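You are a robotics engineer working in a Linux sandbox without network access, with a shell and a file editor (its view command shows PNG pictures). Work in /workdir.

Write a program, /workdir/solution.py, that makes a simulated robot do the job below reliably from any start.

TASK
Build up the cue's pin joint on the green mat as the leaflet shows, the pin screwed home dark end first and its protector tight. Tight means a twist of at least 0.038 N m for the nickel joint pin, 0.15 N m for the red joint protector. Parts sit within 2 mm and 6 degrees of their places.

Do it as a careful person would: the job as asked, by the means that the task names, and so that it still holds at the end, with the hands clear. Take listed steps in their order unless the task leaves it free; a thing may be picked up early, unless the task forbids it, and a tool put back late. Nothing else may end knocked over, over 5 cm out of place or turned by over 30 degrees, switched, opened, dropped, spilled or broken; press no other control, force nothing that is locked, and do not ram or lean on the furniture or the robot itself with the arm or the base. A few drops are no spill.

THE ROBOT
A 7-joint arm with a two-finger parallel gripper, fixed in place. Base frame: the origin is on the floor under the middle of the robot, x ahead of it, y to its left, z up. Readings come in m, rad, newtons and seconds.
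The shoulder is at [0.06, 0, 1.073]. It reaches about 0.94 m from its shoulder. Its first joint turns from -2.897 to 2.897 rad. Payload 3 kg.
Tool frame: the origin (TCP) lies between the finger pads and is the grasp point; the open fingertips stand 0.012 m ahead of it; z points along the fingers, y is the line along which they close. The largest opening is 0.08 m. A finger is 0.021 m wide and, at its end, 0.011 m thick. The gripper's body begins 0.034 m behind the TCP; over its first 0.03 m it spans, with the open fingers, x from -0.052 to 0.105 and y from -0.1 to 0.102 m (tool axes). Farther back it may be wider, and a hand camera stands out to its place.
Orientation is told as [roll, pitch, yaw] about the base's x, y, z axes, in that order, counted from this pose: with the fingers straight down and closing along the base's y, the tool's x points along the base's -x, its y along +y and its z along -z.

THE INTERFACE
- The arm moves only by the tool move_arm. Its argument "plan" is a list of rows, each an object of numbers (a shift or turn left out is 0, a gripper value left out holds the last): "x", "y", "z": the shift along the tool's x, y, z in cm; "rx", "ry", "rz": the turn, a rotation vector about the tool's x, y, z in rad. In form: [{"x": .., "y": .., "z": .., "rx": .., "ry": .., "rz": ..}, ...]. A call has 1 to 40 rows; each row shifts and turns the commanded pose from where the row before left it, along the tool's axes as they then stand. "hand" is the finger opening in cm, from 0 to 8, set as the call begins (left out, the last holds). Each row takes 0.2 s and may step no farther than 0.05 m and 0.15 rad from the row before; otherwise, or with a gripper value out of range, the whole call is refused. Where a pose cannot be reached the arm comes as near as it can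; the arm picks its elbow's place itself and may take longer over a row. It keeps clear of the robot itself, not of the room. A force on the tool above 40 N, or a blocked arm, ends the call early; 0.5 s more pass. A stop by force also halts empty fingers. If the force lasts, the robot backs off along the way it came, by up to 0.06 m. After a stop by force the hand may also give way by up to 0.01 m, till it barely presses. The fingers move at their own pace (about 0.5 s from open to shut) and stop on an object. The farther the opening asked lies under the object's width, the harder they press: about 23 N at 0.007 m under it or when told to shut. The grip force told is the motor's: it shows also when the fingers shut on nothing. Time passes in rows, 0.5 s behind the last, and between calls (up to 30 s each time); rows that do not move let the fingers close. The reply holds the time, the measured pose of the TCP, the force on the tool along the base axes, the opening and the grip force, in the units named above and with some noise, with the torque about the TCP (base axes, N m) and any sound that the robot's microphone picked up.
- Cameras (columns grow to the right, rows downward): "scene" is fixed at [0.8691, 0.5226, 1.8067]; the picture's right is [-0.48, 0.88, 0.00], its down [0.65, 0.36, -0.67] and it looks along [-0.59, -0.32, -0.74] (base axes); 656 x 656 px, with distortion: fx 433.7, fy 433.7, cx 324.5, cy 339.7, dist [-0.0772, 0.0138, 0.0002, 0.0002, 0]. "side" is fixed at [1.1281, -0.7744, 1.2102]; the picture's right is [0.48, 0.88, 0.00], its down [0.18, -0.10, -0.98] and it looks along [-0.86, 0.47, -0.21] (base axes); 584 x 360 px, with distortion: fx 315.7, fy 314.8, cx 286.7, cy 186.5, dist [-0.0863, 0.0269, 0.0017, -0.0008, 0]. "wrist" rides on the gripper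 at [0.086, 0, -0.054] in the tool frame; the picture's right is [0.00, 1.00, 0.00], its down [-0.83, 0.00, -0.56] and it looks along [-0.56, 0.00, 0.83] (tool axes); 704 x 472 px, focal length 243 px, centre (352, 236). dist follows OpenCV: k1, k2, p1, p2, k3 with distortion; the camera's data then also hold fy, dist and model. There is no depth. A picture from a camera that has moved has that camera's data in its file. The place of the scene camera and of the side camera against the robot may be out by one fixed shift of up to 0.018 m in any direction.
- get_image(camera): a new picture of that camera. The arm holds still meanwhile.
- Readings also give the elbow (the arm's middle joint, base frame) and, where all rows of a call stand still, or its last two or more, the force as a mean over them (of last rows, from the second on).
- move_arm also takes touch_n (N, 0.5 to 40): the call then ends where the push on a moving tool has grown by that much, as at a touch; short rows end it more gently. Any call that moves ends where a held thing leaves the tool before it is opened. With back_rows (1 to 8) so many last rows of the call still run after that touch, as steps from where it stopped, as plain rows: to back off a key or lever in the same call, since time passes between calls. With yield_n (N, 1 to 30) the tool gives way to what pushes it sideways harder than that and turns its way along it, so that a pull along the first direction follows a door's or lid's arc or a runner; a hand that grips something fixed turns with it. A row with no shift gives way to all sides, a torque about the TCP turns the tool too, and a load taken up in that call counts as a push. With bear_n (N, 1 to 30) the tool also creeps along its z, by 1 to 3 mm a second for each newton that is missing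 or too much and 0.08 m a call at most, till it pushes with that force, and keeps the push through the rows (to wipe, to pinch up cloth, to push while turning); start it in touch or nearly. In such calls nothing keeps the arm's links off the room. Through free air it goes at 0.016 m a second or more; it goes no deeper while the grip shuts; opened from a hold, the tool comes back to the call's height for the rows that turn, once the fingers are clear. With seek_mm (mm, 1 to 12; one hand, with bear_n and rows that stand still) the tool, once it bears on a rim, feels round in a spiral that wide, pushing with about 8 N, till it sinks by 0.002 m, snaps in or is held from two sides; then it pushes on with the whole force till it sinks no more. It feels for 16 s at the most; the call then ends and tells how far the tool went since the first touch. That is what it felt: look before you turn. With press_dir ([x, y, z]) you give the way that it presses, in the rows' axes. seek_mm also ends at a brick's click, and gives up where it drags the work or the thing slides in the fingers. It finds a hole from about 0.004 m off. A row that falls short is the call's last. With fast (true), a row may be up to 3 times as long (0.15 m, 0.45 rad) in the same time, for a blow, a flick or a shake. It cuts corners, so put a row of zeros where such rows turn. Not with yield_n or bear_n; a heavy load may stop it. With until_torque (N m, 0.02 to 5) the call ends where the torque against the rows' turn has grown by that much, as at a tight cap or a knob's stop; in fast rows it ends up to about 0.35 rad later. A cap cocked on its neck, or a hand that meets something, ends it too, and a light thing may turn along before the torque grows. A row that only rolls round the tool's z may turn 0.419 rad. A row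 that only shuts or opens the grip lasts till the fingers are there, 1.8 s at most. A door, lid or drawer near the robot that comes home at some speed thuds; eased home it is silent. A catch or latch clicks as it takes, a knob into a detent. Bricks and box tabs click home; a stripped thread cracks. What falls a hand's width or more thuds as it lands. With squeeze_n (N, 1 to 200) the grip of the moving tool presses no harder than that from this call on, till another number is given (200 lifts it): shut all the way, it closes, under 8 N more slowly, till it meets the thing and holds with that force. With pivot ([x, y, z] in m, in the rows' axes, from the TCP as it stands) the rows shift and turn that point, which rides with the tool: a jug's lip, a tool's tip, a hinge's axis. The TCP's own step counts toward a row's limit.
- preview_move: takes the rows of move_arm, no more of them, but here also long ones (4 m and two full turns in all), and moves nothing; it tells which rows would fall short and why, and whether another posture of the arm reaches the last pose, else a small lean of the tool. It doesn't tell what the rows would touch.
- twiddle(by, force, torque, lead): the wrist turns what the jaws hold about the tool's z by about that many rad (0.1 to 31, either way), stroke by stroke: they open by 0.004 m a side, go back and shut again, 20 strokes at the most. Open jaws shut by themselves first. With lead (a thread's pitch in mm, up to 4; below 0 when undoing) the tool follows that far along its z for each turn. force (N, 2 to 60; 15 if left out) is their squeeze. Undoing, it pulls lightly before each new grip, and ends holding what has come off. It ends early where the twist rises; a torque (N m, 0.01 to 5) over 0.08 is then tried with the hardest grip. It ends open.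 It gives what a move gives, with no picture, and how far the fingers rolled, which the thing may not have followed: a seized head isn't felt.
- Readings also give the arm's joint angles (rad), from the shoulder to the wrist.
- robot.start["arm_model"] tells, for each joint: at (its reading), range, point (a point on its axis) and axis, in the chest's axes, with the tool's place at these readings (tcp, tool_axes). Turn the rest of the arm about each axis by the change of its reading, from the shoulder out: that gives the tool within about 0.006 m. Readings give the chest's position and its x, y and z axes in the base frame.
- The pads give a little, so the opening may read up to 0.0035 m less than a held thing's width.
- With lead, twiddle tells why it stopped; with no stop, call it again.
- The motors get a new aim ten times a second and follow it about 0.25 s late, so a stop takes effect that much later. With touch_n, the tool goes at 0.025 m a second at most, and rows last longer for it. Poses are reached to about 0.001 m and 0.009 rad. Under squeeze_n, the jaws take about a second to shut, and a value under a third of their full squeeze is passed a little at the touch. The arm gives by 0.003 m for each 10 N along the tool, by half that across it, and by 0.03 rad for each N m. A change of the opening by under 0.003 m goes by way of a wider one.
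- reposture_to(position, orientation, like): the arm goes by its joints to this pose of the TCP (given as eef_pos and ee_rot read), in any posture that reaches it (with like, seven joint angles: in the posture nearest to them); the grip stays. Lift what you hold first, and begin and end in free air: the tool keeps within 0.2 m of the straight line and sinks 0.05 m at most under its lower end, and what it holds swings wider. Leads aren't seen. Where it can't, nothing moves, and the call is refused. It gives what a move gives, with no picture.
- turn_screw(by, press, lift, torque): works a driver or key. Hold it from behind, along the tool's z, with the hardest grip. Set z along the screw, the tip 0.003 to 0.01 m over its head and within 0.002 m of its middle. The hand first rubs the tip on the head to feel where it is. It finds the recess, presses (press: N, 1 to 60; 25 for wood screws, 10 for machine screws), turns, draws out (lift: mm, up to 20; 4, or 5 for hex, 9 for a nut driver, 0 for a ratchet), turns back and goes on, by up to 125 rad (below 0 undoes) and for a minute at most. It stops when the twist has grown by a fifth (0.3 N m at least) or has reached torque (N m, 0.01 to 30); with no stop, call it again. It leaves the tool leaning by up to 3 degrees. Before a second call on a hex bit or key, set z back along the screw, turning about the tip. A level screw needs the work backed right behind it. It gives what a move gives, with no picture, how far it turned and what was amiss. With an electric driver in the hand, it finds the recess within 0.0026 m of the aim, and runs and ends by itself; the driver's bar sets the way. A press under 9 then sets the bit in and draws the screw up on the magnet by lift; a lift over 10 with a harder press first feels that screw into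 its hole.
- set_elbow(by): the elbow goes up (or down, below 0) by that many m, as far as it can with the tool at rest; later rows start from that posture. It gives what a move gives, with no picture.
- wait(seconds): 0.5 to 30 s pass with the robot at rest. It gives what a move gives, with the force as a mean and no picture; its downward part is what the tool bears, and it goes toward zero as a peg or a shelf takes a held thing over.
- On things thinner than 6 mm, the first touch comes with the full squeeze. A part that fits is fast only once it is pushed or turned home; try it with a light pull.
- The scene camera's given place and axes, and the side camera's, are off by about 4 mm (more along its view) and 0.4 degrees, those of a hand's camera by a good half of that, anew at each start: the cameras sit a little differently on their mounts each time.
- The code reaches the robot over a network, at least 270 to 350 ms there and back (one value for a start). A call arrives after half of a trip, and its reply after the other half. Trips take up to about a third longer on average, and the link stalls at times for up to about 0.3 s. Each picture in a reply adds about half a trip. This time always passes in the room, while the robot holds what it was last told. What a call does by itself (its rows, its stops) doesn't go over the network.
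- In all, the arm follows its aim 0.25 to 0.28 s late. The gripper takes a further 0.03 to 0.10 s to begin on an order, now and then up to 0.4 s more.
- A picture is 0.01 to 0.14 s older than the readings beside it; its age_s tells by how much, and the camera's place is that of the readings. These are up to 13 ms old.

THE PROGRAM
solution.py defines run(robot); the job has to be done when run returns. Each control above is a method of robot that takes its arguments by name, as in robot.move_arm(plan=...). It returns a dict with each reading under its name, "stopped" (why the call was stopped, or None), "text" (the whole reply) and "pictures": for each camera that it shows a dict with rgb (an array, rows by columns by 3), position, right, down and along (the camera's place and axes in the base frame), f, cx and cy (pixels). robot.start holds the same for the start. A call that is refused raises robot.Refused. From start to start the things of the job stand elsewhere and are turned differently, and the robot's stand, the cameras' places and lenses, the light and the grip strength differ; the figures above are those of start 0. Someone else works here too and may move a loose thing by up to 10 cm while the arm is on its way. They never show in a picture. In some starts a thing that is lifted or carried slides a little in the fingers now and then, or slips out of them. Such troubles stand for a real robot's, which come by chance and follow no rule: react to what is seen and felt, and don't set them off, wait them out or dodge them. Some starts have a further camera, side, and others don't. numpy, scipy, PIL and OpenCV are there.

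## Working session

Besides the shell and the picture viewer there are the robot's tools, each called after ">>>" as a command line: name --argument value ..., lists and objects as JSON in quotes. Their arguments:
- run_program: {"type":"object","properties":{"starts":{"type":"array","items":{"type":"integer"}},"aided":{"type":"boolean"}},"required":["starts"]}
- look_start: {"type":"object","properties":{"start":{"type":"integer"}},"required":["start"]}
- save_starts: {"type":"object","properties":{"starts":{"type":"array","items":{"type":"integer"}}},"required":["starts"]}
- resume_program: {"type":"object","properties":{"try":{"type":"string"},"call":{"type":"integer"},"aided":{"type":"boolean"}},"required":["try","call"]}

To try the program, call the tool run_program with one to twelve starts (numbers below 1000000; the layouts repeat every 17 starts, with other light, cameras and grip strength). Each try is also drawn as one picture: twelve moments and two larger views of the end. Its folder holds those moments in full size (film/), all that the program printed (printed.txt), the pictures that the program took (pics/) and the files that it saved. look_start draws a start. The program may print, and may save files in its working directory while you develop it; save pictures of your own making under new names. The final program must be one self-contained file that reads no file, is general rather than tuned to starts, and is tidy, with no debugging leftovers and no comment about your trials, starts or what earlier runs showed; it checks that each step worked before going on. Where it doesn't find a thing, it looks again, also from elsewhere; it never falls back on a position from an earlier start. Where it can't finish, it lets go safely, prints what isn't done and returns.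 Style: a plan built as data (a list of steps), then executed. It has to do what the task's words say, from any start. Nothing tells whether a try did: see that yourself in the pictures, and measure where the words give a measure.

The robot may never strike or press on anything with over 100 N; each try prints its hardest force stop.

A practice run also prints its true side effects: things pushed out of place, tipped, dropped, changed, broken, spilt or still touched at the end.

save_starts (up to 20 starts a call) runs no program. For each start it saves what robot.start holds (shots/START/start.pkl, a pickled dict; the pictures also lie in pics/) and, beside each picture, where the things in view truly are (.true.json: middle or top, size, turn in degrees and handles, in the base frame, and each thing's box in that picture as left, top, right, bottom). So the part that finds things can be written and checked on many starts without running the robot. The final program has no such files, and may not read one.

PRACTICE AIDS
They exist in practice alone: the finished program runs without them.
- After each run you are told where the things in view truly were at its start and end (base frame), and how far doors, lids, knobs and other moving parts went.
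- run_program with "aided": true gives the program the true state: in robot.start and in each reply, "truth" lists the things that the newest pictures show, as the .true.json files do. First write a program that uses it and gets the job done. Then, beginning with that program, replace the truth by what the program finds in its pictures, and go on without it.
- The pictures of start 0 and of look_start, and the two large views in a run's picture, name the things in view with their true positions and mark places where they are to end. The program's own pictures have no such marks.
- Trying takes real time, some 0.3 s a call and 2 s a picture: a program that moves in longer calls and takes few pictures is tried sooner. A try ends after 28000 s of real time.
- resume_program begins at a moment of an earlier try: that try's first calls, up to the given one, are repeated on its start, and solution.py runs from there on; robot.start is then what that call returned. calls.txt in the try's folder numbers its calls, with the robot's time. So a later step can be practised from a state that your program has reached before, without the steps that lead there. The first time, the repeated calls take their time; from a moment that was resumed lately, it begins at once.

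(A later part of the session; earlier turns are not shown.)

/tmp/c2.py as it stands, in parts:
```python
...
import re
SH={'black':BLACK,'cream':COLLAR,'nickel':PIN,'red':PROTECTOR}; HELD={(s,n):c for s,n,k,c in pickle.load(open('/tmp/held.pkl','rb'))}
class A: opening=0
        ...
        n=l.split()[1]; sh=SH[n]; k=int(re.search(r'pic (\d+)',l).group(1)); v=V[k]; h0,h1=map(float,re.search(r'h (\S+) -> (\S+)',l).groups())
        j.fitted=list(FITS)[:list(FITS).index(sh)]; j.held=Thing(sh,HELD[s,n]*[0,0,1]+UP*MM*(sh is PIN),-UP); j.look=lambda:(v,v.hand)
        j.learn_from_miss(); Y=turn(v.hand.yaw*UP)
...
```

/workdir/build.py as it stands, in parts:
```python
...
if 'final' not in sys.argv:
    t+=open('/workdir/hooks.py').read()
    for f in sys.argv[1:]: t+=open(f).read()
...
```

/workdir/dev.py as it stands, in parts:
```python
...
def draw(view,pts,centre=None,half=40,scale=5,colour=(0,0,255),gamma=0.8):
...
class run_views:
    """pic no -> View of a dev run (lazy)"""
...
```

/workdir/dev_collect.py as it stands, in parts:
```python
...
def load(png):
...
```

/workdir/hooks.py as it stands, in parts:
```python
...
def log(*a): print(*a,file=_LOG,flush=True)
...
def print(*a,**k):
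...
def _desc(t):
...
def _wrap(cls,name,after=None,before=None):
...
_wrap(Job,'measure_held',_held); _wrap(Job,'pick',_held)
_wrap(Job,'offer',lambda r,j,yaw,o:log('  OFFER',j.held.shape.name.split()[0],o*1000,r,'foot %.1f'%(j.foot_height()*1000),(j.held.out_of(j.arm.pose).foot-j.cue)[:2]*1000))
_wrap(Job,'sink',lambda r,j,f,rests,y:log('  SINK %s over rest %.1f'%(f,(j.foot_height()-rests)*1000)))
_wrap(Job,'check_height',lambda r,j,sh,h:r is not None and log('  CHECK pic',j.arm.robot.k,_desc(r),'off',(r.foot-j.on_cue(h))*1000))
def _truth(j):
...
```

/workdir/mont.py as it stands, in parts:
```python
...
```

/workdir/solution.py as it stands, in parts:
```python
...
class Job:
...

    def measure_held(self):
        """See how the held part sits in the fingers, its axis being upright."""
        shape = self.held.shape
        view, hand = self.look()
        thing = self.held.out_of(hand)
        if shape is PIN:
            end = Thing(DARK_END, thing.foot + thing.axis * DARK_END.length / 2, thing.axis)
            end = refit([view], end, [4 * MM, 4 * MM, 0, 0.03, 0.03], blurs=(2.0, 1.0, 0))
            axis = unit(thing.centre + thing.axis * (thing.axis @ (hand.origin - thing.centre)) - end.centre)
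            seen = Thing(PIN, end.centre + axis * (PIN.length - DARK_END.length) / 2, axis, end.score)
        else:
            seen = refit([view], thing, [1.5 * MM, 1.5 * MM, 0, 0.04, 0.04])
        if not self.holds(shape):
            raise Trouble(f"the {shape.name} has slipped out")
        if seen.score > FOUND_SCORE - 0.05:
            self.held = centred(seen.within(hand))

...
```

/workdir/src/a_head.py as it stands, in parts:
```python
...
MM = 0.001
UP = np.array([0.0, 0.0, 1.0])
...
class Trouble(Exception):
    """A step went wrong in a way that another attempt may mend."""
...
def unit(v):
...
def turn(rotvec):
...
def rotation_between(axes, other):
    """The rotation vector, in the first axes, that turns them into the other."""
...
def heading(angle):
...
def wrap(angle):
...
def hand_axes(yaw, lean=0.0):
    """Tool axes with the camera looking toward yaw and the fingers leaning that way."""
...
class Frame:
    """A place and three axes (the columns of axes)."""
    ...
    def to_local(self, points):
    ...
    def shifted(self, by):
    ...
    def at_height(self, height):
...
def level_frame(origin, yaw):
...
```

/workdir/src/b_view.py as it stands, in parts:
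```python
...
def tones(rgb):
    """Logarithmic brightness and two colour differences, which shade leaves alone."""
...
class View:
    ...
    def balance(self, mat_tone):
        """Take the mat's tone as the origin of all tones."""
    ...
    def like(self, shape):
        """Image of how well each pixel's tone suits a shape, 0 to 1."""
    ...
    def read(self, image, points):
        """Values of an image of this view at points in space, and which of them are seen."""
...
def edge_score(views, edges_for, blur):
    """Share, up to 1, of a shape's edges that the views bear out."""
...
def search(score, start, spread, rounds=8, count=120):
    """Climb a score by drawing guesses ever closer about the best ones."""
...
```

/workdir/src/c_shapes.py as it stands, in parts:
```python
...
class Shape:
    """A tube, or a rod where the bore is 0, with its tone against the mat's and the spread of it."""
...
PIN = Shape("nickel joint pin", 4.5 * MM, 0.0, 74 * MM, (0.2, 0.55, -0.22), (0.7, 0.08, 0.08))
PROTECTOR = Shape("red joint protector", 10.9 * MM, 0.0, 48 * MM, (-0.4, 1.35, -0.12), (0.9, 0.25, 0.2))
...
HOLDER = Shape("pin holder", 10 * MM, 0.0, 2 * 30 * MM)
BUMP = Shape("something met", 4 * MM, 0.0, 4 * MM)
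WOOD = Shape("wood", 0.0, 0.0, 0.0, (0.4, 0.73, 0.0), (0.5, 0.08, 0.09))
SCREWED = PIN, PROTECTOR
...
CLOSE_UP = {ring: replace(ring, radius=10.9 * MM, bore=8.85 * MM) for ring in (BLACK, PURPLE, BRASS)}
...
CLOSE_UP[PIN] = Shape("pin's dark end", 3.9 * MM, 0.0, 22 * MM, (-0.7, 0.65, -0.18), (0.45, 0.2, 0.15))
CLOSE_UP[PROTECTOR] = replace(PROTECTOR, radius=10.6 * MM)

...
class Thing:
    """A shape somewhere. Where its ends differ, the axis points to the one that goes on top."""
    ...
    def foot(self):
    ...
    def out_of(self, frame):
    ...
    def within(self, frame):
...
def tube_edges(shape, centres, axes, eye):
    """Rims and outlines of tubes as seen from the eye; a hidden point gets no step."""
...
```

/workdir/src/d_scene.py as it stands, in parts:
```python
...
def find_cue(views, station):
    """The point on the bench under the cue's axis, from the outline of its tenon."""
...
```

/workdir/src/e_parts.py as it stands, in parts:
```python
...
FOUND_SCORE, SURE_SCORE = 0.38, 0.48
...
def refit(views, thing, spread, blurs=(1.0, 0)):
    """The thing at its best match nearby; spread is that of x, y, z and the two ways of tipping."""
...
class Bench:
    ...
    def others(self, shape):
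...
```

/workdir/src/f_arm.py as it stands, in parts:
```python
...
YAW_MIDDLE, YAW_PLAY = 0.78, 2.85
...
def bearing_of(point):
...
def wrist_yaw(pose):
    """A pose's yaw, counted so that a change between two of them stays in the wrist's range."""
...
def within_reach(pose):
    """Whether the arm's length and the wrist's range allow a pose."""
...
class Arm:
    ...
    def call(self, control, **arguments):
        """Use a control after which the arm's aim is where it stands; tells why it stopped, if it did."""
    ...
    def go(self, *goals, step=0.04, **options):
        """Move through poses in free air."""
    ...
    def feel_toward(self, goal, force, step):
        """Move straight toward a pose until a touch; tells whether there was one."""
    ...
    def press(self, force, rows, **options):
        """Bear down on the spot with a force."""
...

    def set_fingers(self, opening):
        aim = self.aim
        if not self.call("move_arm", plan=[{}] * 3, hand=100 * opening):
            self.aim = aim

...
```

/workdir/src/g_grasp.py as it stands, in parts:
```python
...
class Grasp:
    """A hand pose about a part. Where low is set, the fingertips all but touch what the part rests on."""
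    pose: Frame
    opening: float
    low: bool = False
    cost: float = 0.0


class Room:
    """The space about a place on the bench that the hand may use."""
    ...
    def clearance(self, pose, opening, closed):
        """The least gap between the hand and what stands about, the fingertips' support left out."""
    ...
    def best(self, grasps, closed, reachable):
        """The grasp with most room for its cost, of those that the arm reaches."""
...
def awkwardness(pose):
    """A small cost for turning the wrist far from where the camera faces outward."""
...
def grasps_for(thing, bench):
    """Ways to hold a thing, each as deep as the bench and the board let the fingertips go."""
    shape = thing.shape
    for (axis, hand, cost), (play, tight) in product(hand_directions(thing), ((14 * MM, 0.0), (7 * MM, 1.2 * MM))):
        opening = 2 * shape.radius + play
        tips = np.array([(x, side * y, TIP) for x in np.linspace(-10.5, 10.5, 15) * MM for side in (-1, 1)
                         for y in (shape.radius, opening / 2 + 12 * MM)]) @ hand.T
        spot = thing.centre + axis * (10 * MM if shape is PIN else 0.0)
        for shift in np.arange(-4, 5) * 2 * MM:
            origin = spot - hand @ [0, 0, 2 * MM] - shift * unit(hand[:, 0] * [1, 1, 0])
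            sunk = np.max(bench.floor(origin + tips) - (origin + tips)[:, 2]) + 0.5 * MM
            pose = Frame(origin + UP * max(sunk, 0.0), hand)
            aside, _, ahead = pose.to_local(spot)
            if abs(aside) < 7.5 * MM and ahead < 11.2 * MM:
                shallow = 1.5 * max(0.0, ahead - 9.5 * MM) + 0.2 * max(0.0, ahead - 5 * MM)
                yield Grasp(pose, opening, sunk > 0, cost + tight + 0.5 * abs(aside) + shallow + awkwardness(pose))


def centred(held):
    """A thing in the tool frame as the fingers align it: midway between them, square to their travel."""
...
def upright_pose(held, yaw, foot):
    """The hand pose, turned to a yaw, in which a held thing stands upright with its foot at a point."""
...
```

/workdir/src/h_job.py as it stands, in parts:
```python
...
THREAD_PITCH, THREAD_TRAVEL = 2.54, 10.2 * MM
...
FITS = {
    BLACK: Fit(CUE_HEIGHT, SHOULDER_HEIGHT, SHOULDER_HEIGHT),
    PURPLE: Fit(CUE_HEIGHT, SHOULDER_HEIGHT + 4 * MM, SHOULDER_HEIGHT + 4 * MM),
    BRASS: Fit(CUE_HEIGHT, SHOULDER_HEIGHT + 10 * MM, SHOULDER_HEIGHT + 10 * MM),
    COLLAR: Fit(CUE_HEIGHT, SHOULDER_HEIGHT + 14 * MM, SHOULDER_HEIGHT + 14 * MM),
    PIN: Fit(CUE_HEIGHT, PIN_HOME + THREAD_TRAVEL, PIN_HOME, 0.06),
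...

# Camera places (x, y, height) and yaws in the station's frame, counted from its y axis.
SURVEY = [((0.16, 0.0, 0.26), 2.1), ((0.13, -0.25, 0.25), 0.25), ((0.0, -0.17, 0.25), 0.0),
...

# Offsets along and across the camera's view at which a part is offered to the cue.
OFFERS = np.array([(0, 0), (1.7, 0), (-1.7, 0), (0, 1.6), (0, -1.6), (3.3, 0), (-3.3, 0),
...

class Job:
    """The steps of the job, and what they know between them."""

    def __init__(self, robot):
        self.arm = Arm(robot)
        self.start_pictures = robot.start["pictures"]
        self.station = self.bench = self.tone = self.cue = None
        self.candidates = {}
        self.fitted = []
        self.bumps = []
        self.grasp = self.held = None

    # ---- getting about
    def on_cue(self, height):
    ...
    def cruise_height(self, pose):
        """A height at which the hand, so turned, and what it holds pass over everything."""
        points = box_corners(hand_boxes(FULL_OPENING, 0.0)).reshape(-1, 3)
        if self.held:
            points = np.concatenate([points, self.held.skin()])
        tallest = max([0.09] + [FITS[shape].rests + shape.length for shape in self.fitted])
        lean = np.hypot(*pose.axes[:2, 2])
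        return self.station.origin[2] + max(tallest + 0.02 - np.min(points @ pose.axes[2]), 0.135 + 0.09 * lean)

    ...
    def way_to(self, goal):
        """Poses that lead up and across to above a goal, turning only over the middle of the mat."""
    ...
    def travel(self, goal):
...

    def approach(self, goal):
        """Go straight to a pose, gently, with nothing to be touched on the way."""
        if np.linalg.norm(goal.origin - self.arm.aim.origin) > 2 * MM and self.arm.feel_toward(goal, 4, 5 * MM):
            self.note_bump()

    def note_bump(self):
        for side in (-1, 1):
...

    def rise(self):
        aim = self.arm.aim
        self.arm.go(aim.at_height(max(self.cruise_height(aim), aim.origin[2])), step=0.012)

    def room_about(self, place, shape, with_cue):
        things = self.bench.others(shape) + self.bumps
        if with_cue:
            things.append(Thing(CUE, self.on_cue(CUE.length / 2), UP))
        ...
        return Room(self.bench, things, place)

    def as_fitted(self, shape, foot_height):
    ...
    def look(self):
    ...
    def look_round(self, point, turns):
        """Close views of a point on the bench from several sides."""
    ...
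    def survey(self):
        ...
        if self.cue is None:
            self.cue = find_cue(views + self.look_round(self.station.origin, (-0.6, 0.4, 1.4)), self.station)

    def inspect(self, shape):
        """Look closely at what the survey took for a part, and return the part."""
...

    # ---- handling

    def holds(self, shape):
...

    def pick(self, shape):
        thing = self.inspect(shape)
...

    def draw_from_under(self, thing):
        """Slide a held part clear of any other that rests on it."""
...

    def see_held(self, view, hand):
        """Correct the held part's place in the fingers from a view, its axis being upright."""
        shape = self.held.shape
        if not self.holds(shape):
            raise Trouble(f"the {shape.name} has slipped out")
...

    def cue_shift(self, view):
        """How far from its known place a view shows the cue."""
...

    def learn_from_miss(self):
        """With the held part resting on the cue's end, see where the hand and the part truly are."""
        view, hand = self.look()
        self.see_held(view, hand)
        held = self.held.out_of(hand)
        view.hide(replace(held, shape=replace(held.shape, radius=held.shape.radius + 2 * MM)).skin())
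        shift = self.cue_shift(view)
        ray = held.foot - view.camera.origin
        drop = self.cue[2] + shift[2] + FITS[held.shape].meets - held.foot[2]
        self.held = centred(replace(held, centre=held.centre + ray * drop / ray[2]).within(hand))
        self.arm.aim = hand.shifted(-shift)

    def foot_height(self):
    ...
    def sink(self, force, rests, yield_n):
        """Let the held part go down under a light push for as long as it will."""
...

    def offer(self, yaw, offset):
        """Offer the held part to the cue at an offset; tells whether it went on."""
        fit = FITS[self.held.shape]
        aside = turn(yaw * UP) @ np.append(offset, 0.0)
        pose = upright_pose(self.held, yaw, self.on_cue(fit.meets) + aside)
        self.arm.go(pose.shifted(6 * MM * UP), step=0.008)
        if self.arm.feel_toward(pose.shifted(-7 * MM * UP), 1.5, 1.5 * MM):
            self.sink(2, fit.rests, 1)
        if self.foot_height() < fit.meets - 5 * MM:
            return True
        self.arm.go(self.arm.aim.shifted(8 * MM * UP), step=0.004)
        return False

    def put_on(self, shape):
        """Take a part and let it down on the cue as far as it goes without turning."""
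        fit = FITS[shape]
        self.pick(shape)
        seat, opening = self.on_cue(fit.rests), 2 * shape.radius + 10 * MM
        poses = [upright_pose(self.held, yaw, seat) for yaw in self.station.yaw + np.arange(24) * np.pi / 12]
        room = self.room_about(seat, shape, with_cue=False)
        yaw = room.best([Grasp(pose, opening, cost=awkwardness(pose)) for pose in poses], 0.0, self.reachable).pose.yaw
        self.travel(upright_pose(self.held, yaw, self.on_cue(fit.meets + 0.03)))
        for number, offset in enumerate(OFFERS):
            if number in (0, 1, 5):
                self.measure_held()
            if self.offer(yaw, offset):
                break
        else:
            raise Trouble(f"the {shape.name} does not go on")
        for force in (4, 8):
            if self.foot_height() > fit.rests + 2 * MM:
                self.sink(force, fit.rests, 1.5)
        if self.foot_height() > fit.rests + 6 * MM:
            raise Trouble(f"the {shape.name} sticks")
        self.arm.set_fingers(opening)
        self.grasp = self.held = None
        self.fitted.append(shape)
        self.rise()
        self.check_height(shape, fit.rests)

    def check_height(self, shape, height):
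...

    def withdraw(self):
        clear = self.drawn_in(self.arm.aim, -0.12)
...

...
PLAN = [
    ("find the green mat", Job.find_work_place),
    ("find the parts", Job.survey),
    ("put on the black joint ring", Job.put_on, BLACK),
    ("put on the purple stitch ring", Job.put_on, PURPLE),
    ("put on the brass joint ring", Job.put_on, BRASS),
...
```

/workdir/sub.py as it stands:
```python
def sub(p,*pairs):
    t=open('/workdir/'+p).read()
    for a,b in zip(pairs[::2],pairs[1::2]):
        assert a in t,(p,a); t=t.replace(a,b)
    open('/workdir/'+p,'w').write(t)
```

```bash
cd /workdir && python - <<'E'
from sub import sub
sub('src/c_shapes.py','replace(PROTECTOR, radius=10.6 * MM)','replace(PROTECTOR, radius=10.4 * MM, length=30 * MM)')
sub('src/h_job.py','''        view, hand = self.look()
        self.see_held(view, hand)
''','''        view, hand = self.look()
''','''    def see_held(self, view, hand):
        """Correct the held part's place in the fingers from a view, its axis being upright."""
        shape = self.held.shape
''','''    def measure_held(self):
        """See how the held part sits in the fingers, its axis being upright."""
        shape = self.held.shape
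        view, hand = self.look()
''')
t=open('/tmp/c2.py').read()
t=t.replace("HELD={(s,n):c for","HOV={(s,n):k for s,n,k,c in pickle.load(open('/tmp/held.pkl','rb'))}; HELD={(s,n):c for")
t=t.replace("; j.held=Thing(sh,HELD[s,n]*[0,0,1]+UP*MM*(sh is PIN),-UP); j.look=lambda:(v,v.hand)","""
        if n not in R:
            j.held=Thing(sh,HELD[s,n]*[0,0,1]+UP*MM*(sh is PIN),-UP); w=V[HOV[s,n]]; j.look=lambda:(w,w.hand); j.measure_held(); print('   hover err',(j.held.centre-HELD[s,n])*1000)
        j.look=lambda:(v,v.hand)""")
open('/tmp/c2.py','w').write(t)
E
export OMP_NUM_THREADS=1; python /tmp/c2.py 19 11 >/tmp/o1 & python /tmp/c2.py 27; wait; cat /tmp/o1; grep -h SURVEY runs/022*/log.txt | cut -c1-100
```

```text
   hover err [-0.38 -0.18 -0.  ]
   hover err [-1.11 -0.08  0.01]
   hover err [ 0.26 -0.03  1.  ]
   hover err [-0.71 -0.12  0.  ]
27 black bias [1.09 0.14] sd [0.42 0.22] held dz 0.8+-0.3 sft z -0.0+-0.5 IN at (1.0 -0.3) (-0.8 0.9) | out near (-1.6 -0.6) (-0.0 -1.4) (-1.1 -0.1)
27 cream bias [1.03 0.03] sd [0.24 0.28] held dz 0.4+-0.1 sft z 0.1+-0.4 IN at (-0.7 -0.1) (-1.3 -0.3) (-0.6 0.3) | out near (-0.9 -1.4)
27 nickel bias [-0.23  0.08] sd [0.42 0.25] held dz 1.3+-0.3 sft z -0.7+-0.5 IN at (-1.6 -0.0) (-1.4 -0.0) (-0.9 -0.3) (-1.0 -0.2) | out near 
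27 red bias [2.8  0.05] sd [0.53 0.28] held dz 1.0+-0.6 sft z -0.6+-0.8 IN at (3.7 0.1) (0.4 2.5) (4.5 -0.7) (0.7 -2.3) (-3.6 -0.3) (-3.2 -0.4) (-4.3 -0.5) (-4.1 0.1) | out near (-1.8 -0.4)
   hover err [-1.22 -0.07 -0.  ]
   hover err [-1.22  0.18  0.01]
   hover err [0.05 0.02 1.  ]
   hover err [-0.48 -0.11  0.  ]
19 black bias [0.81 0.  ] sd [0.56 0.33] held dz 0.1+-0.3 sft z 0.4+-0.4 IN at (-1.1 1.0) (-12.3 -0.2) (-8.3 0.5) | out near (1.6 0.7)
19 cream bias [ 1.07 -0.02] sd [0.33 0.29] held dz 0.2+-0.3 sft z 0.1+-0.6 IN at (-0.7 0.3) (-1.0 0.0) (-0.9 0.3) (-1.9 0.0) | out near (-0.9 0.9)
19 nickel bias [-0.3  -0.02] sd [0.49 0.23] held dz 0.2+-0.3 sft z -0.0+-0.7 IN at (-1.4 -0.1) (-1.2 0.8) | out near (-0.5 -1.5)
19 red bias [0.77 0.01] sd [0.17 0.22] held dz 0.8+-0.1 sft z -0.1+-0.5 IN at (2.5 -0.6) (-2.3 -0.3) (-3.2 -0.9) (-6.3 -0.2) (-4.0 -0.1) (-2.3 -0.4) (-4.3 0.2) | out near 
   hover err [-0.03  0.24  0.  ]
   hover err [-0.33  0.13 -0.  ]
11 black bias [ 0.45 -0.02] sd [0.62 0.2 ] held dz 0.2+-0.3 sft z -0.5+-0.5 IN at (-1.3 0.2) (-3.3 -0.1) | out near (-1.8 0.8) (0.8 -0.8) (0.4 1.1)
11 cream bias [1.56 0.23] sd [0.24 0.31] held dz 0.6+-0.2 sft z -0.1+-0.4 IN at (-0.5 0.3) | out near 
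SURVEY pic 51 station [239.3 753.6 740.4] cue [239.3 753.2 740.5] board [  -0.2 -150.6   -0. ] mount
SURVEY pic 52 station [389.7 653.3 739.4] cue [389.9 653.1 739.8] board [   0.1 -150.1   -0. ] mount
SURVEY pic 34 station [390.5 603.7 739.6] cue [390.6 603.  739.7] board [   0.3 -150.8   -0. ] mount
SURVEY pic 57 station [390.5 603.7 739.6] cue [390.6 603.  739.7] board [  -0.7 -150.9   -0. ] mount
```

```bash
cd /workdir && cat > /tmp/v.py <<'E'
exec(open('/workdir/dev.py').read())
import re
ims=[]
for s in map(int,sys.argv[1:]):
    run='runs/022_start%d'%s; V=run_views(run); T=open(run+'/log.txt').read(); order=list(FITS); row=[]
    j=Job.__new__(Job); j.cue=np.array(re.search(r'cue \[(.*?)\]',T).group(1).split(),float)*MM; j.station=level_frame(j.cue,0)
    pics=[11]+[int(k) for k in re.findall(r'CHECK pic (\d+)',T)][:4]
    for n,k in enumerate(pics):
        views=[V[k-1],V[k]]; out='%d on:%d'%(s,n)
        if n==0:
            for v in views: v.balance(V.d[13][7]) if V.d[k][7] is None else 0
        for m in (n-1,n):
            if not 0<=m<4: out+=' '*44; continue
            sh=order[m]; j.fitted=order[:m]; col=[]; ed=[]
            for v in views:
                sft=j.cue_shift(v); t=j.as_fitted(sh,FITS[sh].home); t.centre+=sft
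                a=np.arctan2(*(v.camera.origin-t.centre)[1::-1]); pts=np.array([t.centre+11*MM*heading(a+b) for b in np.linspace(-1,1,15)])
                col.append([v.read(v.like(c),pts)[0].mean() for c in order[:4]]); ed.append(edge_score([v],lambda w:tube_edges(CLOSE_UP[sh],t.centre[None],t.axis[None],w.camera.origin),0)[0])
            out+=' | %s %-6s col %s e %.2f'%('HERE' if m<n else 'gone',sh.name.split()[0],np.mean(col,0),np.mean(ed))
        print(out,flush=True)
        row.append(draw(views[1],j.cue[None],j.on_cue(.065),half=32,scale=5))
    if len(row)==5: ims.append(np.hstack(row))
cv2.imwrite('v/m.png',np.vstack(ims))
E
python /tmp/v.py 19 27 11
```

```text
19 on:0                                             | gone black  col [0.   0.   0.08 0.  ] e 0.21
19 on:1 | HERE black  col [0.03 0.01 0.01 0.  ] e 0.42 | gone purple col [0.06 0.01 0.05 0.  ] e 0.29
19 on:2 | HERE purple col [0.05 0.11 0.03 0.09] e 0.27 | gone brass  col [0.06 0.24 0.02 0.13] e 0.23
19 on:3 | HERE brass  col [0.   0.   0.01 0.  ] e 0.31 | gone cream  col [0.   0.   0.05 0.  ] e 0.22
19 on:4 | HERE cream  col [0.07 0.04 0.24 0.36] e 0.42                                            
27 on:0                                             | gone black  col [0.   0.   0.09 0.  ] e 0.21
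27 on:1 | HERE black  col [0.03 0.01 0.01 0.  ] e 0.46 | gone purple col [0.07 0.01 0.04 0.  ] e 0.30
27 on:2 | HERE purple col [0.04 0.07 0.03 0.07] e 0.33 | gone brass  col [0.05 0.21 0.01 0.13] e 0.27
27 on:3 | HERE brass  col [0. 0. 0. 0.] e 0.36 | gone cream  col [0.   0.   0.04 0.  ] e 0.28
27 on:4 | HERE cream  col [0.09 0.03 0.26 0.37] e 0.52                                            
11 on:0                                             | gone black  col [0.   0.   0.12 0.  ] e 0.22
11 on:1 | HERE black  col [0.02 0.   0.01 0.  ] e 0.42 | gone purple col [0.05 0.01 0.03 0.  ] e 0.27
11 on:2 | HERE purple col [0.04 0.05 0.04 0.05] e 0.26 | gone brass  col [0.09 0.22 0.02 0.11] e 0.24
11 on:3 | HERE brass  col [0.   0.   0.01 0.  ] e 0.30 | gone cream  col [0.   0.   0.05 0.  ] e 0.26
```

View /workdir/v/m.png

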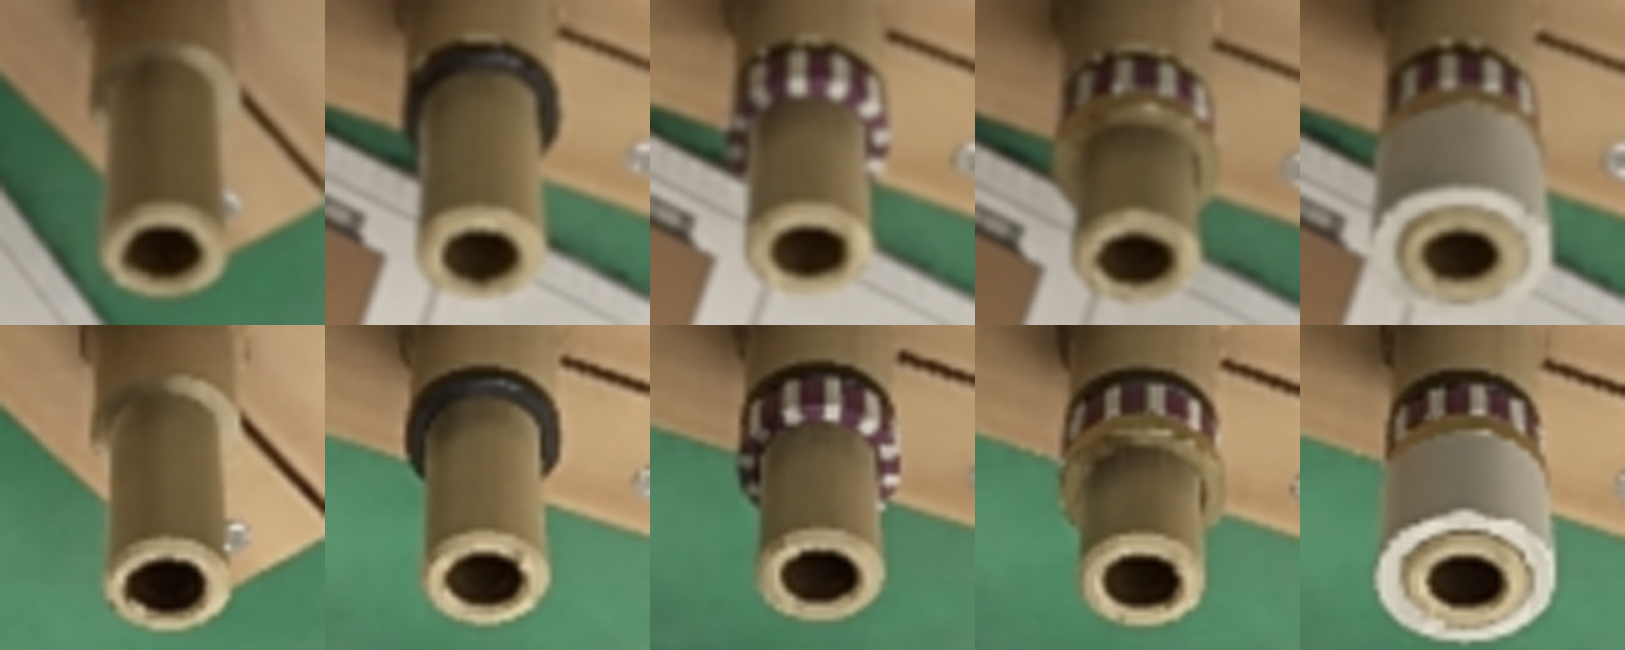

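```bash
cd /workdir && sed -i 's/t.centre+11\*MM\*heading(a+b) for b in np.linspace(-1,1,15)/t.centre+UP*sh.length\/2+9.7*MM*heading(a+b) for b in np.linspace(-1.8,1.8,25)/' /tmp/v.py && python /tmp/v.py 19 27 11; grep -h CHECK runs/022*/log.txt | tail -12 | cut -c1-130
```

```text
19 on:0                                             | gone black  col [0.   0.   0.06 0.  ] e 0.21
19 on:1 | HERE black  col [0.1  0.02 0.03 0.  ] e 0.42 | gone purple col [0.01 0.   0.04 0.  ] e 0.29
19 on:2 | HERE purple col [0.08 0.26 0.02 0.12] e 0.27 | gone brass  col [0.04 0.07 0.03 0.06] e 0.23
19 on:3 | HERE brass  col [0.   0.   0.06 0.  ] e 0.31 | gone cream  col [0.03 0.07 0.07 0.24] e 0.22
19 on:4 | HERE cream  col [0.04 0.11 0.08 0.83] e 0.42                                            
27 on:0                                             | gone black  col [0.   0.   0.07 0.  ] e 0.21
27 on:1 | HERE black  col [0.13 0.03 0.03 0.  ] e 0.46 | gone purple col [0.02 0.   0.05 0.  ] e 0.30
27 on:2 | HERE purple col [0.06 0.22 0.02 0.12] e 0.33 | gone brass  col [0.04 0.05 0.04 0.04] e 0.27
27 on:3 | HERE brass  col [0.   0.   0.05 0.  ] e 0.36 | gone cream  col [0.   0.   0.05 0.  ] e 0.28
27 on:4 | HERE cream  col [0.05 0.09 0.1  0.86] e 0.52                                            
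11 on:0                                             | gone black  col [0.   0.   0.08 0.  ] e 0.22
11 on:1 | HERE black  col [0.06 0.01 0.03 0.  ] e 0.42 | gone purple col [0.   0.   0.03 0.  ] e 0.27
11 on:2 | HERE purple col [0.11 0.2  0.04 0.13] e 0.26 | gone brass  col [0.05 0.03 0.04 0.04] e 0.24
11 on:3 | HERE brass  col [0.   0.   0.09 0.  ] e 0.30 | gone cream  col [0.01 0.02 0.07 0.07] e 0.26
  CHECK pic 88 nickel [389.9 653.8 829.8] tilt 0 sc 0.50 err [-0.1  0.8 -3.2] ttilt 0 off [-0.1  0.6 -1.1]
  CHECK pic 90 nickel [389.8 653.2 818.8] tilt 0 sc 0.48 err [-0.2  0.2 -3.2] ttilt 0 off [-0.2  0.  -1.9]
  CHECK pic 108 red [389.7 653.2 855.1] tilt 0 sc 0.71 err [-0.3  0.2 -1.9] ttilt 0 off [-0.3  0.  -1.3]
  CHECK pic 110 red [389.9 653.6 845.2] tilt 0 sc 0.73 err [-0.1  0.6 -1.8] ttilt 0 off [-0.   0.4 -1. ]
  CHECK pic 41 black [390.8 603.2 792.8] tilt 0 sc 0.56 err [ 0.8  0.2 -1.2] ttilt 0 off [ 0.3  0.3 -0.8]
  CHECK pic 49 purple [390.  602.3 798.8] tilt 0 sc 0.44 err [-0.  -0.7 -0.2] ttilt 0 off [-0.6 -0.7  0.2]
  CHECK pic 63 brass [390.4 602.5 804.7] tilt 0 sc 0.41 err [ 0.4 -0.5  0.7] ttilt 0 off [-0.2 -0.5  1. ]
  CHECK pic 81 cream [390.3 602.6 813.9] tilt 0 sc 0.69 err [ 0.3 -0.4 -0.1] ttilt 0 off [-0.3 -0.4  0.3]
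  CHECK pic 101 nickel [390.6 603.1 829.7] tilt 0 sc 0.51 err [ 0.6  0.1 -3.3] ttilt 0 off [ 0.   0.1 -1.1]
  CHECK pic 103 nickel [390.2 602.9 819.6] tilt 0 sc 0.51 err [ 0.2 -0.1 -2.4] ttilt 0 off [-0.4 -0.1 -1. ]
  CHECK pic 121 red [390.2 603.6 855.3] tilt 0 sc 0.75 err [ 0.2  0.6 -1.7] ttilt 0 off [-0.3  0.7 -1. ]
  CHECK pic 123 red [390.1 603.1 845.3] tilt 0 sc 0.81 err [ 0.1  0.1 -1.7] ttilt 0 off [-0.5  0.1 -0.9]
```

```bash
cd /workdir && python - <<'E'
from sub import sub
t=open('src/h_job.py').read()
def cut(a,b,new):
    global t
    i=t.index(a); k=t.index(b,i); t=t[:i]+new+t[k:]
cut('# Offsets along and across','class Job:','''# Offsets, along and across the camera's view, at which a part is offered to the cue, in rounds.
OFFERS = MM * np.array([[(0, 0), (0, 0), (0, 0), (-1, 0), (1, 0)],
                        [(0, 0), (-2, 0), (2, 0), (0, 1), (0, -1)],
                        [(0, 0), (-3, 0), (3, 0), (-4.5, 0), (4.5, 0)]])


''')
t=t.replace('''        self.bumps = []
        self.grasp = self.held = None
''','''        self.tried = {}
        self.grasp = self.held = None
        self.cue_view = self.screw_height = None
''')
cut('    def approach(self, goal):','    def rise(self):','''    def approach(self, goal):
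        """Go straight to a pose, gently, with nothing to be touched on the way."""
        if np.linalg.norm(goal.origin - self.arm.aim.origin) > 2 * MM and self.arm.feel_toward(goal, 3, 4 * MM):
            raise Trouble("the hand met something on its way down")

''')
t=t.replace('self.bench.others(shape) + self.bumps','self.bench.others(shape)')
t=t.replace('''            self.cue = find_cue(views + self.look_round(self.station.origin, (-0.6, 0.4, 1.4)), self.station)
''','''            self.cue = find_cue(views + self.look_round(self.station.origin, (-0.6, 1.4, 0.4)), self.station)
            self.cue_view = self.look_at_cue()
''')
i=t.index('    def cue_shift(self, view):'); k=t.index('    def learn_from_miss'); shift=t[i:k]; t=t[:i]+t[k:]
t=t.replace('    # ---- handling\n',shift+'''    def look_at_cue(self):
        """A view of the cue, always from the same place, with its camera set right by the cue."""
        view, = self.look_round(self.cue, [0.4])
        view.camera = view.camera.shifted(-self.cue_shift(view))
        return view

    def sees_screw(self, shape, height):
        """Whether a screwed part stands on the cue, near a height; notes how high its foot is."""
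        views = self.look_round(self.cue, (-0.2, 0.9))
        seen = refit(views, self.as_fitted(shape, height), [0.5 * MM, 0.5 * MM, 5 * MM, 0, 0], blurs=(2.0, 1.0, 0))
        self.screw_height = seen.foot[2] - self.cue[2]
        return seen.score > FOUND_SCORE

    def has_arrived(self, shape):
        """Whether a part is seen at rest on the cue: a tube shows by the change where its top belongs."""
        fit = FITS[shape]
        if shape in SCREWED:
            return self.sees_screw(shape, fit.rests) and self.screw_height < fit.rests + 5 * MM
        view = self.look_at_cue()
        angles = bearing_of(self.cue) + 0.4 + np.pi + np.linspace(-1.8, 1.8, 25)
        face = self.on_cue(fit.home + shape.length) + 9.7 * MM * np.array([heading(angle) for angle in angles])
        before, now = (tones(seen.read(seen.rgb, face)[0]) for seen in (self.cue_view, view))
        if np.mean(np.linalg.norm(now - before, axis=-1)) < CHANGED:
            return False
        self.cue_view = view
        return True

    # ---- handling
''')
t=t.replace('# Camera places (x, y, height)','CHANGED = 0.2\n\n# Camera places (x, y, height)')
cut('    def pick(self, shape):','    def draw_from_under','''    def choose_grasp(self, thing):
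        """The best way to take a part, preferring one not yet tried."""
        tried = self.tried.setdefault(thing.shape, [])
        grasps = list(grasps_for(thing, self.bench))
        for grasp, other in product(grasps, tried):
            grasp.cost += 4 * MM * (np.linalg.norm(rotation_between(grasp.pose.axes, other.pose.axes)) < 0.3)
        room = self.room_about(thing.centre, thing.shape, with_cue=True)
        return room.best(grasps, 2 * thing.shape.radius - 2 * MM, self.reachable)

    def pick(self, shape):
        thing = self.inspect(shape)
        grasp = self.choose_grasp(thing)
        self.arm.set_fingers(grasp.opening)
        self.travel(grasp.pose.shifted(0.03 * UP))
        seen = refit([self.look()[0]], thing, [2 * MM, 2 * MM, 0, 0, 0])
        if seen.score < FOUND_SCORE - 0.05 or np.linalg.norm(seen.centre - thing.centre) > 4 * MM:
            raise Trouble(f"the {shape.name} is no longer where it was")
        self.tried[shape].append(grasp)
        self.approach(grasp.pose.shifted(4 * MM * grasp.low * UP))
        if grasp.low and not self.arm.touch_down(grasp.pose):
            raise Trouble(f"the fingertips do not get down beside the {shape.name}")
        self.arm.set_fingers(0.0)
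        if not self.holds(shape):
            self.arm.set_fingers(grasp.opening)
            raise Trouble(f"the fingers did not get the {shape.name}")
        self.grasp, self.held = grasp, centred(thing.within(grasp.pose))
        self.draw_from_under(thing)
        self.rise()
        del self.bench.parts[shape]

''')
t=t.replace('''        ray = held.foot - view.camera.origin
        drop = self.cue[2] + shift[2] + FITS[held.shape].meets - held.foot[2]
        self.held = centred(replace(held, centre=held.centre + ray * drop / ray[2]).within(hand))
''','''        ray = unit(held.foot - view.camera.origin)
        gap = self.cue[2] + shift[2] + FITS[held.shape].meets - held.foot[2]
        slide = np.clip(gap * ray[2] / (ray[2] ** 2 + 0.03), -8 * MM, 8 * MM)
        self.held = centred(replace(held, centre=held.centre + slide * ray).within(hand))
''')
cut('    def offer(self, yaw, offset):','    def withdraw(self):','''    def offer(self, yaw, offset):
        """Offer the held part to the cue at an offset; tells whether it went on."""
        fit = FITS[self.held.shape]
        pose = upright_pose(self.held, yaw, self.on_cue(fit.meets) + turn(yaw * UP) @ np.append(offset, 0.0))
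        self.arm.go(pose.at_height(self.arm.aim.origin[2]))
        if self.arm.feel_toward(pose.shifted(-9 * MM * UP), 1.5, 1.5 * MM):
            self.sink(2, fit.rests, 1)
        if self.foot_height() < fit.meets - 7 * MM:
            return True
        self.learn_from_miss()
        self.arm.go(self.arm.aim.shifted(7 * MM * UP), step=0.004)
        return False

    def insert(self):
        """Bring the held part to the cue and let it down as far as it goes without turning."""
        shape = self.held.shape
        fit, opening = FITS[shape], 2 * shape.radius + 10 * MM
        seat = self.on_cue(fit.rests)
        poses = [upright_pose(self.held, yaw, seat) for yaw in self.station.yaw + np.arange(24) * np.pi / 12]
        room = self.room_about(seat, shape, with_cue=False)
        yaw = room.best([Grasp(pose, opening, cost=awkwardness(pose)) for pose in poses], 0.0, self.reachable).pose.yaw
        for offsets in OFFERS:
            self.arm.go(*self.way_to(upright_pose(self.held, yaw, self.on_cue(fit.meets + 0.03))))
            self.measure_held()
            self.approach(upright_pose(self.held, yaw, self.on_cue(fit.meets + 0.012)))
            if any(self.offer(yaw, offset) for offset in offsets):
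                break
        else:
            raise Trouble(f"the {shape.name} does not go on")
        for force in (2, 4, 8):
            if self.foot_height() > fit.rests + 2 * MM:
                self.sink(force, fit.rests, 1.5)
        if self.foot_height() > fit.rests + 6 * MM:
            raise Trouble(f"the {shape.name} sticks")
        self.arm.set_fingers(opening)
        self.grasp = self.held = None
        self.rise()

    def put_on(self, shape):
        """Take a part to the cue, unless it got there at an earlier attempt, and see that it is on."""
        if not (self.tried.get(shape) and self.has_arrived(shape)):
            self.pick(shape)
            self.insert()
            if not self.has_arrived(shape):
                raise Trouble(f"the {shape.name} is not seen on the cue")
        self.fitted.append(shape)
        self.bench.parts.pop(shape, None)

    def take_hold(self, shape):
        """Grip a screwed part on the cue from above, letting it centre the hand."""
        spot = self.on_cue(self.screw_height + shape.length / 2 + (28 * MM if shape is PIN else 3 * MM))
        self.arm.set_fingers(2 * shape.radius + 16 * MM)
        self.travel(Frame(spot, hand_axes(bearing_of(spot) + YAW_MIDDLE)))
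        self.arm.call("move_arm", plan=[{}] * 10, hand=0, yield_n=1.5)
        if not self.holds(shape):
            raise Trouble(f"the fingers did not get the {shape.name}")

    def confirm_home(self, shape):
        self.arm.set_fingers(2 * shape.radius + 16 * MM)
        self.rise()
        if not self.sees_screw(shape, FITS[shape].home + 2 * MM) or self.screw_height > FITS[shape].home + 2 * MM:
            raise Trouble(f"the {shape.name} is not seen to be home")

    def screw_home(self, shape):
        self.take_hold(shape)
        for _ in range(3):
            if self.arm.call("twiddle", by=15, force=15, torque=FITS[shape].torque, lead=THREAD_PITCH):
                break
        self.confirm_home(shape)

    def tighten(self, shape):
        """Turn a part that is home until the wrist feels the twist asked for."""
        self.take_hold(shape)
        stopped = self.arm.call("move_arm", plan=[{"rz": 0.02}] * 40, until_torque=FITS[shape].torque)
        self.confirm_home(shape)
        if "torque" not in (stopped or ""):
            raise Trouble(f"the {shape.name} does not take the twist")

''')
t=t.replace('''        tallest = max([0.09] + [FITS[shape].rests + shape.length for shape in self.fitted])
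''','''        on_cue = [shape for shape in self.tried if not (self.held and shape is self.held.shape)]
        tallest = max([0.09] + [FITS[shape].rests + shape.length for shape in on_cue])
''')
open('src/h_job.py','w').write(t)
sub('src/c_shapes.py','BUMP = Shape("something met", 4 * MM, 0.0, 4 * MM)\n','')
sub('src/g_grasp.py','(origin + tips)[:, 2]) + 0.5 * MM','(origin + tips)[:, 2])','the fingertips all but touch what','the fingertips touch what')
sub('src/f_arm.py','''    def set_fingers(''','''    def touch_down(self, pose):
        """Set the fingertips lightly on what lies below; tells whether they then stand at a pose."""
        if self.feel_toward(pose.shifted(-3 * MM * UP), 1.5, 1.5 * MM):
            aim = self.aim
            self.press(1.5, 4)
            self.aim = aim.at_height(self.pose.origin[2])
        return abs(self.aim.origin[2] - pose.origin[2]) < 2.8 * MM

    def set_fingers(''')
sub('hooks.py',"_wrap(Job,'check_height',lambda r,j,sh,h:r is not None and log('  CHECK pic',j.arm.robot.k,_desc(r),'off',(r.foot-j.on_cue(h))*1000))",
"""_wrap(Job,'sees_screw',lambda r,j,sh,h:log('  CHECK pic',j.arm.robot.k,r,'sc %.2f'%_J['last'].score,'over home %.1f'%((j.screw_height-FITS[sh].home)*1000)))
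_wrap(None,'refit',lambda r,*a,**k:_J.__setitem__('last',r))
_wrap(None,'tones',lambda r,*a:_J.__setitem__('tn',_J.get('tn',[0])[-1:]+[r]) if r.ndim==2 else 0)
_wrap(Job,'has_arrived',lambda r,j,sh:sh not in SCREWED and log('  ARRIVED pic',j.arm.robot.k,r,'%.2f'%np.linalg.norm(_J['tn'][0]-_J['tn'][1],axis=-1).mean()))
_wrap(Job,'learn_from_miss',lambda r,j:log('  MISS pic',j.arm.robot.k,((j.held.out_of(j.arm.aim).foot-j.cue)@turn(j.arm.aim.yaw*UP))[:2]*1000,'held',j.held.centre*1000))
_wrap(Arm,'touch_down',lambda r,a,p:log('  DOWN %.1f'%((a.aim.origin-p.origin)[2]*1000)))""",
"'foot %.1f'%(j.foot_height()*1000),(j.held.out_of(j.arm.pose).foot-j.cue)[:2]*1000))","))")
E
cat > exp2.py <<'E'

def _probe(j):
    top=j.on_cue(FITS[PROTECTOR].home+PROTECTOR.length); j.arm.set_fingers(0.002); room=Room(j.bench,[],j.cue); room.points=room.points[:1]*0
    rows={}
    for y in (0,30,50,70,90,110,-50,-90):
        for x in (-75,-65,-55,-47,-40,-30,30,40,47,55,70,85,100,115):
            if y in(-50,-90) and x in (-75,115,100,30,-30): continue
            def pose(yaw,z): A=hand_axes(yaw); return Frame(top-A@np.array([x,y,z])*MM,A)
            ok=[yw for yw in np.arange(24)*np.pi/12 if within_reach(pose(yw,-90).shifted(.02*heading(bearing_of(top)))) and within_reach(pose(yw,30)) and room.clearance(pose(yw,-90),.002,0)>0 and abs(wrist_yaw(pose(yw,0))-bearing_of(top)-.78)<2.3]
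            if not ok: rows.setdefault(y,[]).append('  ?'); continue
            yw=min(ok,key=lambda w:abs(wrist_yaw(pose(w,0))-wrist_yaw(j.arm.aim)))
            if abs(wrap(yw-j.arm.aim.yaw))>.05 or x in(-75,30) or x==-65 and y<0 or x==40 and y<0:
                j.arm.go(j.arm.aim.at_height(top[2]+.025),pose(yw,25))
            j.arm.go(pose(yw,-22))
            hit=j.arm.feel_toward(pose(yw,-90),2,3*MM); z=j.arm.pose.to_local(top)[2]*1000
            rows.setdefault(y,[]).append('%d:%s'%(x,'%.0f'%-z if hit else '-')); j.arm.go(pose(yw,-22),step=.02)
        log('PROBE y',y,*rows[y])
    j.arm.go(j.arm.aim.at_height(top[2]+.04))
if True: PLAN.insert(-1,('probe',_probe))
E
python build.py exp2.py
```

```text
1543 lines
```

>>> run_program --starts '[27,44]' --aided true

```text
start 27: the program ran to its end; ended at 1819 s after 702 calls; force stops 3, the hardest at 40 N; side effects: none; picture: runs/023_start27/film.png
truly, at the start (base frame, m): black joint ring middle [0.399, 0.508, 0.742], turned 83.0 degrees; brass joint ring middle [0.535, 0.514, 0.742], turned -35.0 degrees; cream joint collar middle [0.438, 0.519, 0.748], turned 102.0 degrees; nickel joint pin middle [0.471, 0.453, 0.788], turned 0.0 degrees; red joint protector middle [0.383, 0.382, 0.764], turned -133.0 degrees; joint parts board middle [0.39, 0.453, 0.755], turned 0.0 degrees
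truly, at the end (base frame, m): black joint ring middle [0.39, 0.603, 0.794], turned 54.0 degrees; purple stitch ring middle [0.39, 0.603, 0.799], turned -17.0 degrees; brass joint ring middle [0.39, 0.603, 0.804], turned -19.0 degrees; cream joint collar middle [0.39, 0.603, 0.814], turned 144.0 degrees; red joint protector middle [0.39, 0.603, 0.847], turned -115.0 degrees; joint parts board middle [0.39, 0.453, 0.755], turned 0.0 degrees; blue chalk box middle [0.14, 0.478, 0.751], turned 8.0 degrees; green tip tin middle [0.14, 0.573, 0.748], turned -6.0 degrees; white mailer right inner wall middle [0.038, 0.5, 0.741], turned to 0.0 degrees (shut 90.0, open 0.0); pin joint leaflet middle [0.342, 0.814, 0.873], turned 2.0 degrees; white mailer right wall top middle [0.005, 0.5, 0.741], turned to 0.0 degrees (shut 90.0, open 0.0); white mailer right outer wall middle [-0.028, 0.5, 0.741], turned to -0.0 degrees (shut 90.0, open 0.0); white mailer right front ear middle [-0.038, 0.417, 0.741], turned to -0.0 degrees (shut 90.0, open 0.0); white mailer right back ear middle [-0.038, 0.583, 0.741], turned to 0.0 degrees (shut 90.0, open 0.0); screw-in bumper middle [0.71, 0.583, 0.875], turned 0.0 degrees
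truly, parts that move: white mailer right inner wall turns from 90 (shut) to 0 (open) degrees: 0 at the start, 0 to 0 on the way, 0 at the end; white mailer right outer wall turns from 90 (shut) to 0 (open) degrees: -0 at the start, -0 to -0 on the way, -0 at the end; white mailer right wall top turns from 90 (shut) to 0 (open) degrees: 0 at the start, 0 to 0 on the way, 0 at the end; white mailer right back ear turns from 90 (shut) to 0 (open) degrees: 0 at the start, 0 to 0 on the way, 0 at the end; white mailer right front ear turns from 90 (shut) to 0 (open) degrees: -0 at the start, -0 to -0 on the way, -0 at the end; white mailer right lid wing turns from 90 (shut) to 0 (open) degrees: 0 at the start, 0 to 0 on the way, 0 at the end; white mailer front wall turns from 90 (shut) to 0 (open) degrees: 0 at the start, 0 to 0 on the way, 0 at the end
put on the brass joint ring: the fingers did not get the brass joint ring
put on the brass joint ring: the hand met something on its way down
put on the brass joint ring: the fingers did not get the brass joint ring
put on the cream collar: the fingers did not get the cream joint collar
The pin joint is built.

start 44: the program ran to its end; ended at 1754 s after 657 calls; force stops 3, the hardest at 40 N; side effects: none; picture: runs/023_start44/film.png
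truly, at the start (base frame, m): black joint ring middle [0.399, 0.508, 0.742], turned 83.0 degrees; purple stitch ring middle [0.246, 0.399, 0.743], turned -17.0 degrees; brass joint ring middle [0.535, 0.514, 0.742], turned -35.0 degrees; cream joint collar middle [0.438, 0.519, 0.748], turned 102.0 degrees; nickel joint pin middle [0.471, 0.453, 0.788], turned 0.0 degrees; red joint protector middle [0.383, 0.382, 0.764], turned -133.0 degrees; white mailer right front ear middle [-0.038, 0.417, 0.741], turned to -0.0 degrees (shut 90.0, open 0.0); white mailer right outer wall middle [-0.028, 0.5, 0.741], turned to -0.0 degrees (shut 90.0, open 0.0); white mailer right wall top middle [0.005, 0.5, 0.741], turned to 0.0 degrees (shut 90.0, open 0.0); white mailer right inner wall middle [0.038, 0.5, 0.741], turned to 0.0 degrees (shut 90.0, open 0.0); white mailer front wall middle [-0.145, 0.416, 0.741], turned to 0.0 degrees (shut 90.0, open 0.0); white mailer middle [-0.145, 0.5, 0.741], turned 0.0 degrees; blue chalk box middle [0.14, 0.478, 0.751], turned 8.0 degrees; white mailer right back ear middle [-0.038, 0.583, 0.741], turned to 0.0 degrees (shut 90.0, open 0.0); white mailer back wall middle [-0.145, 0.585, 0.741], turned to -0.0 degrees (shut 90.0, open 0.0); green tip tin middle [0.14, 0.573, 0.748], turned -6.0 degrees
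truly, at the end (base frame, m): black joint ring middle [0.39, 0.603, 0.794], turned -143.0 degrees; purple stitch ring middle [0.39, 0.603, 0.799], turned 147.0 degrees; brass joint ring middle [0.39, 0.603, 0.804], turned -21.0 degrees; cream joint collar middle [0.39, 0.603, 0.814], turned -88.0 degrees; red joint protector middle [0.39, 0.603, 0.847], turned -117.0 degrees; joint parts board middle [0.391, 0.453, 0.755], turned 0.0 degrees; blue chalk box middle [0.14, 0.478, 0.751], turned 8.0 degrees; green tip tin middle [0.14, 0.573, 0.748], turned -6.0 degrees; white mailer right inner wall middle [0.038, 0.5, 0.741], turned to 0.0 degrees (shut 90.0, open 0.0); pin joint leaflet middle [0.342, 0.814, 0.873], turned 2.0 degrees; white mailer right wall top middle [0.005, 0.5, 0.741], turned to 0.0 degrees (shut 90.0, open 0.0); white mailer right outer wall middle [-0.028, 0.5, 0.741], turned to -0.0 degrees (shut 90.0, open 0.0); white mailer right front ear middle [-0.038, 0.417, 0.741], turned to -0.0 degrees (shut 90.0, open 0.0); white mailer right back ear middle [-0.038, 0.583, 0.741], turned to 0.0 degrees (shut 90.0, open 0.0); screw-in bumper middle [0.71, 0.583, 0.875], turned 0.0 degrees
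truly, parts that move: white mailer right front ear turns from 90 (shut) to 0 (open) degrees: -0 at the start, -0 to -0 on the way, -0 at the end; white mailer right outer wall turns from 90 (shut) to 0 (open) degrees: -0 at the start, -0 to -0 on the way, -0 at the end; white mailer right wall top turns from 90 (shut) to 0 (open) degrees: 0 at the start, 0 to 0 on the way, 0 at the end; white mailer right inner wall turns from 90 (shut) to 0 (open) degrees: 0 at the start, 0 to 0 on the way, 0 at the end; white mailer front wall turns from 90 (shut) to 0 (open) degrees: 0 at the start, 0 to 0 on the way, 0 at the end; white mailer right back ear turns from 90 (shut) to 0 (open) degrees: 0 at the start, 0 to 0 on the way, 0 at the end; white mailer back wall turns from 90 (shut) to 0 (open) degrees: -0 at the start, -0 to -0 on the way, -0 at the end; white mailer right lid wing turns from 90 (shut) to 0 (open) degrees: 0 at the start, 0 to 0 on the way, 0 at the end
put on the black joint ring: the fingers did not get the black joint ring
put on the purple stitch ring: the fingers did not get the purple stitch ring
put on the cream collar: a move was stopped (stopped in row 9: the held thing left the tool; the commanded pose is now the measured one)
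The pin joint is built.
```

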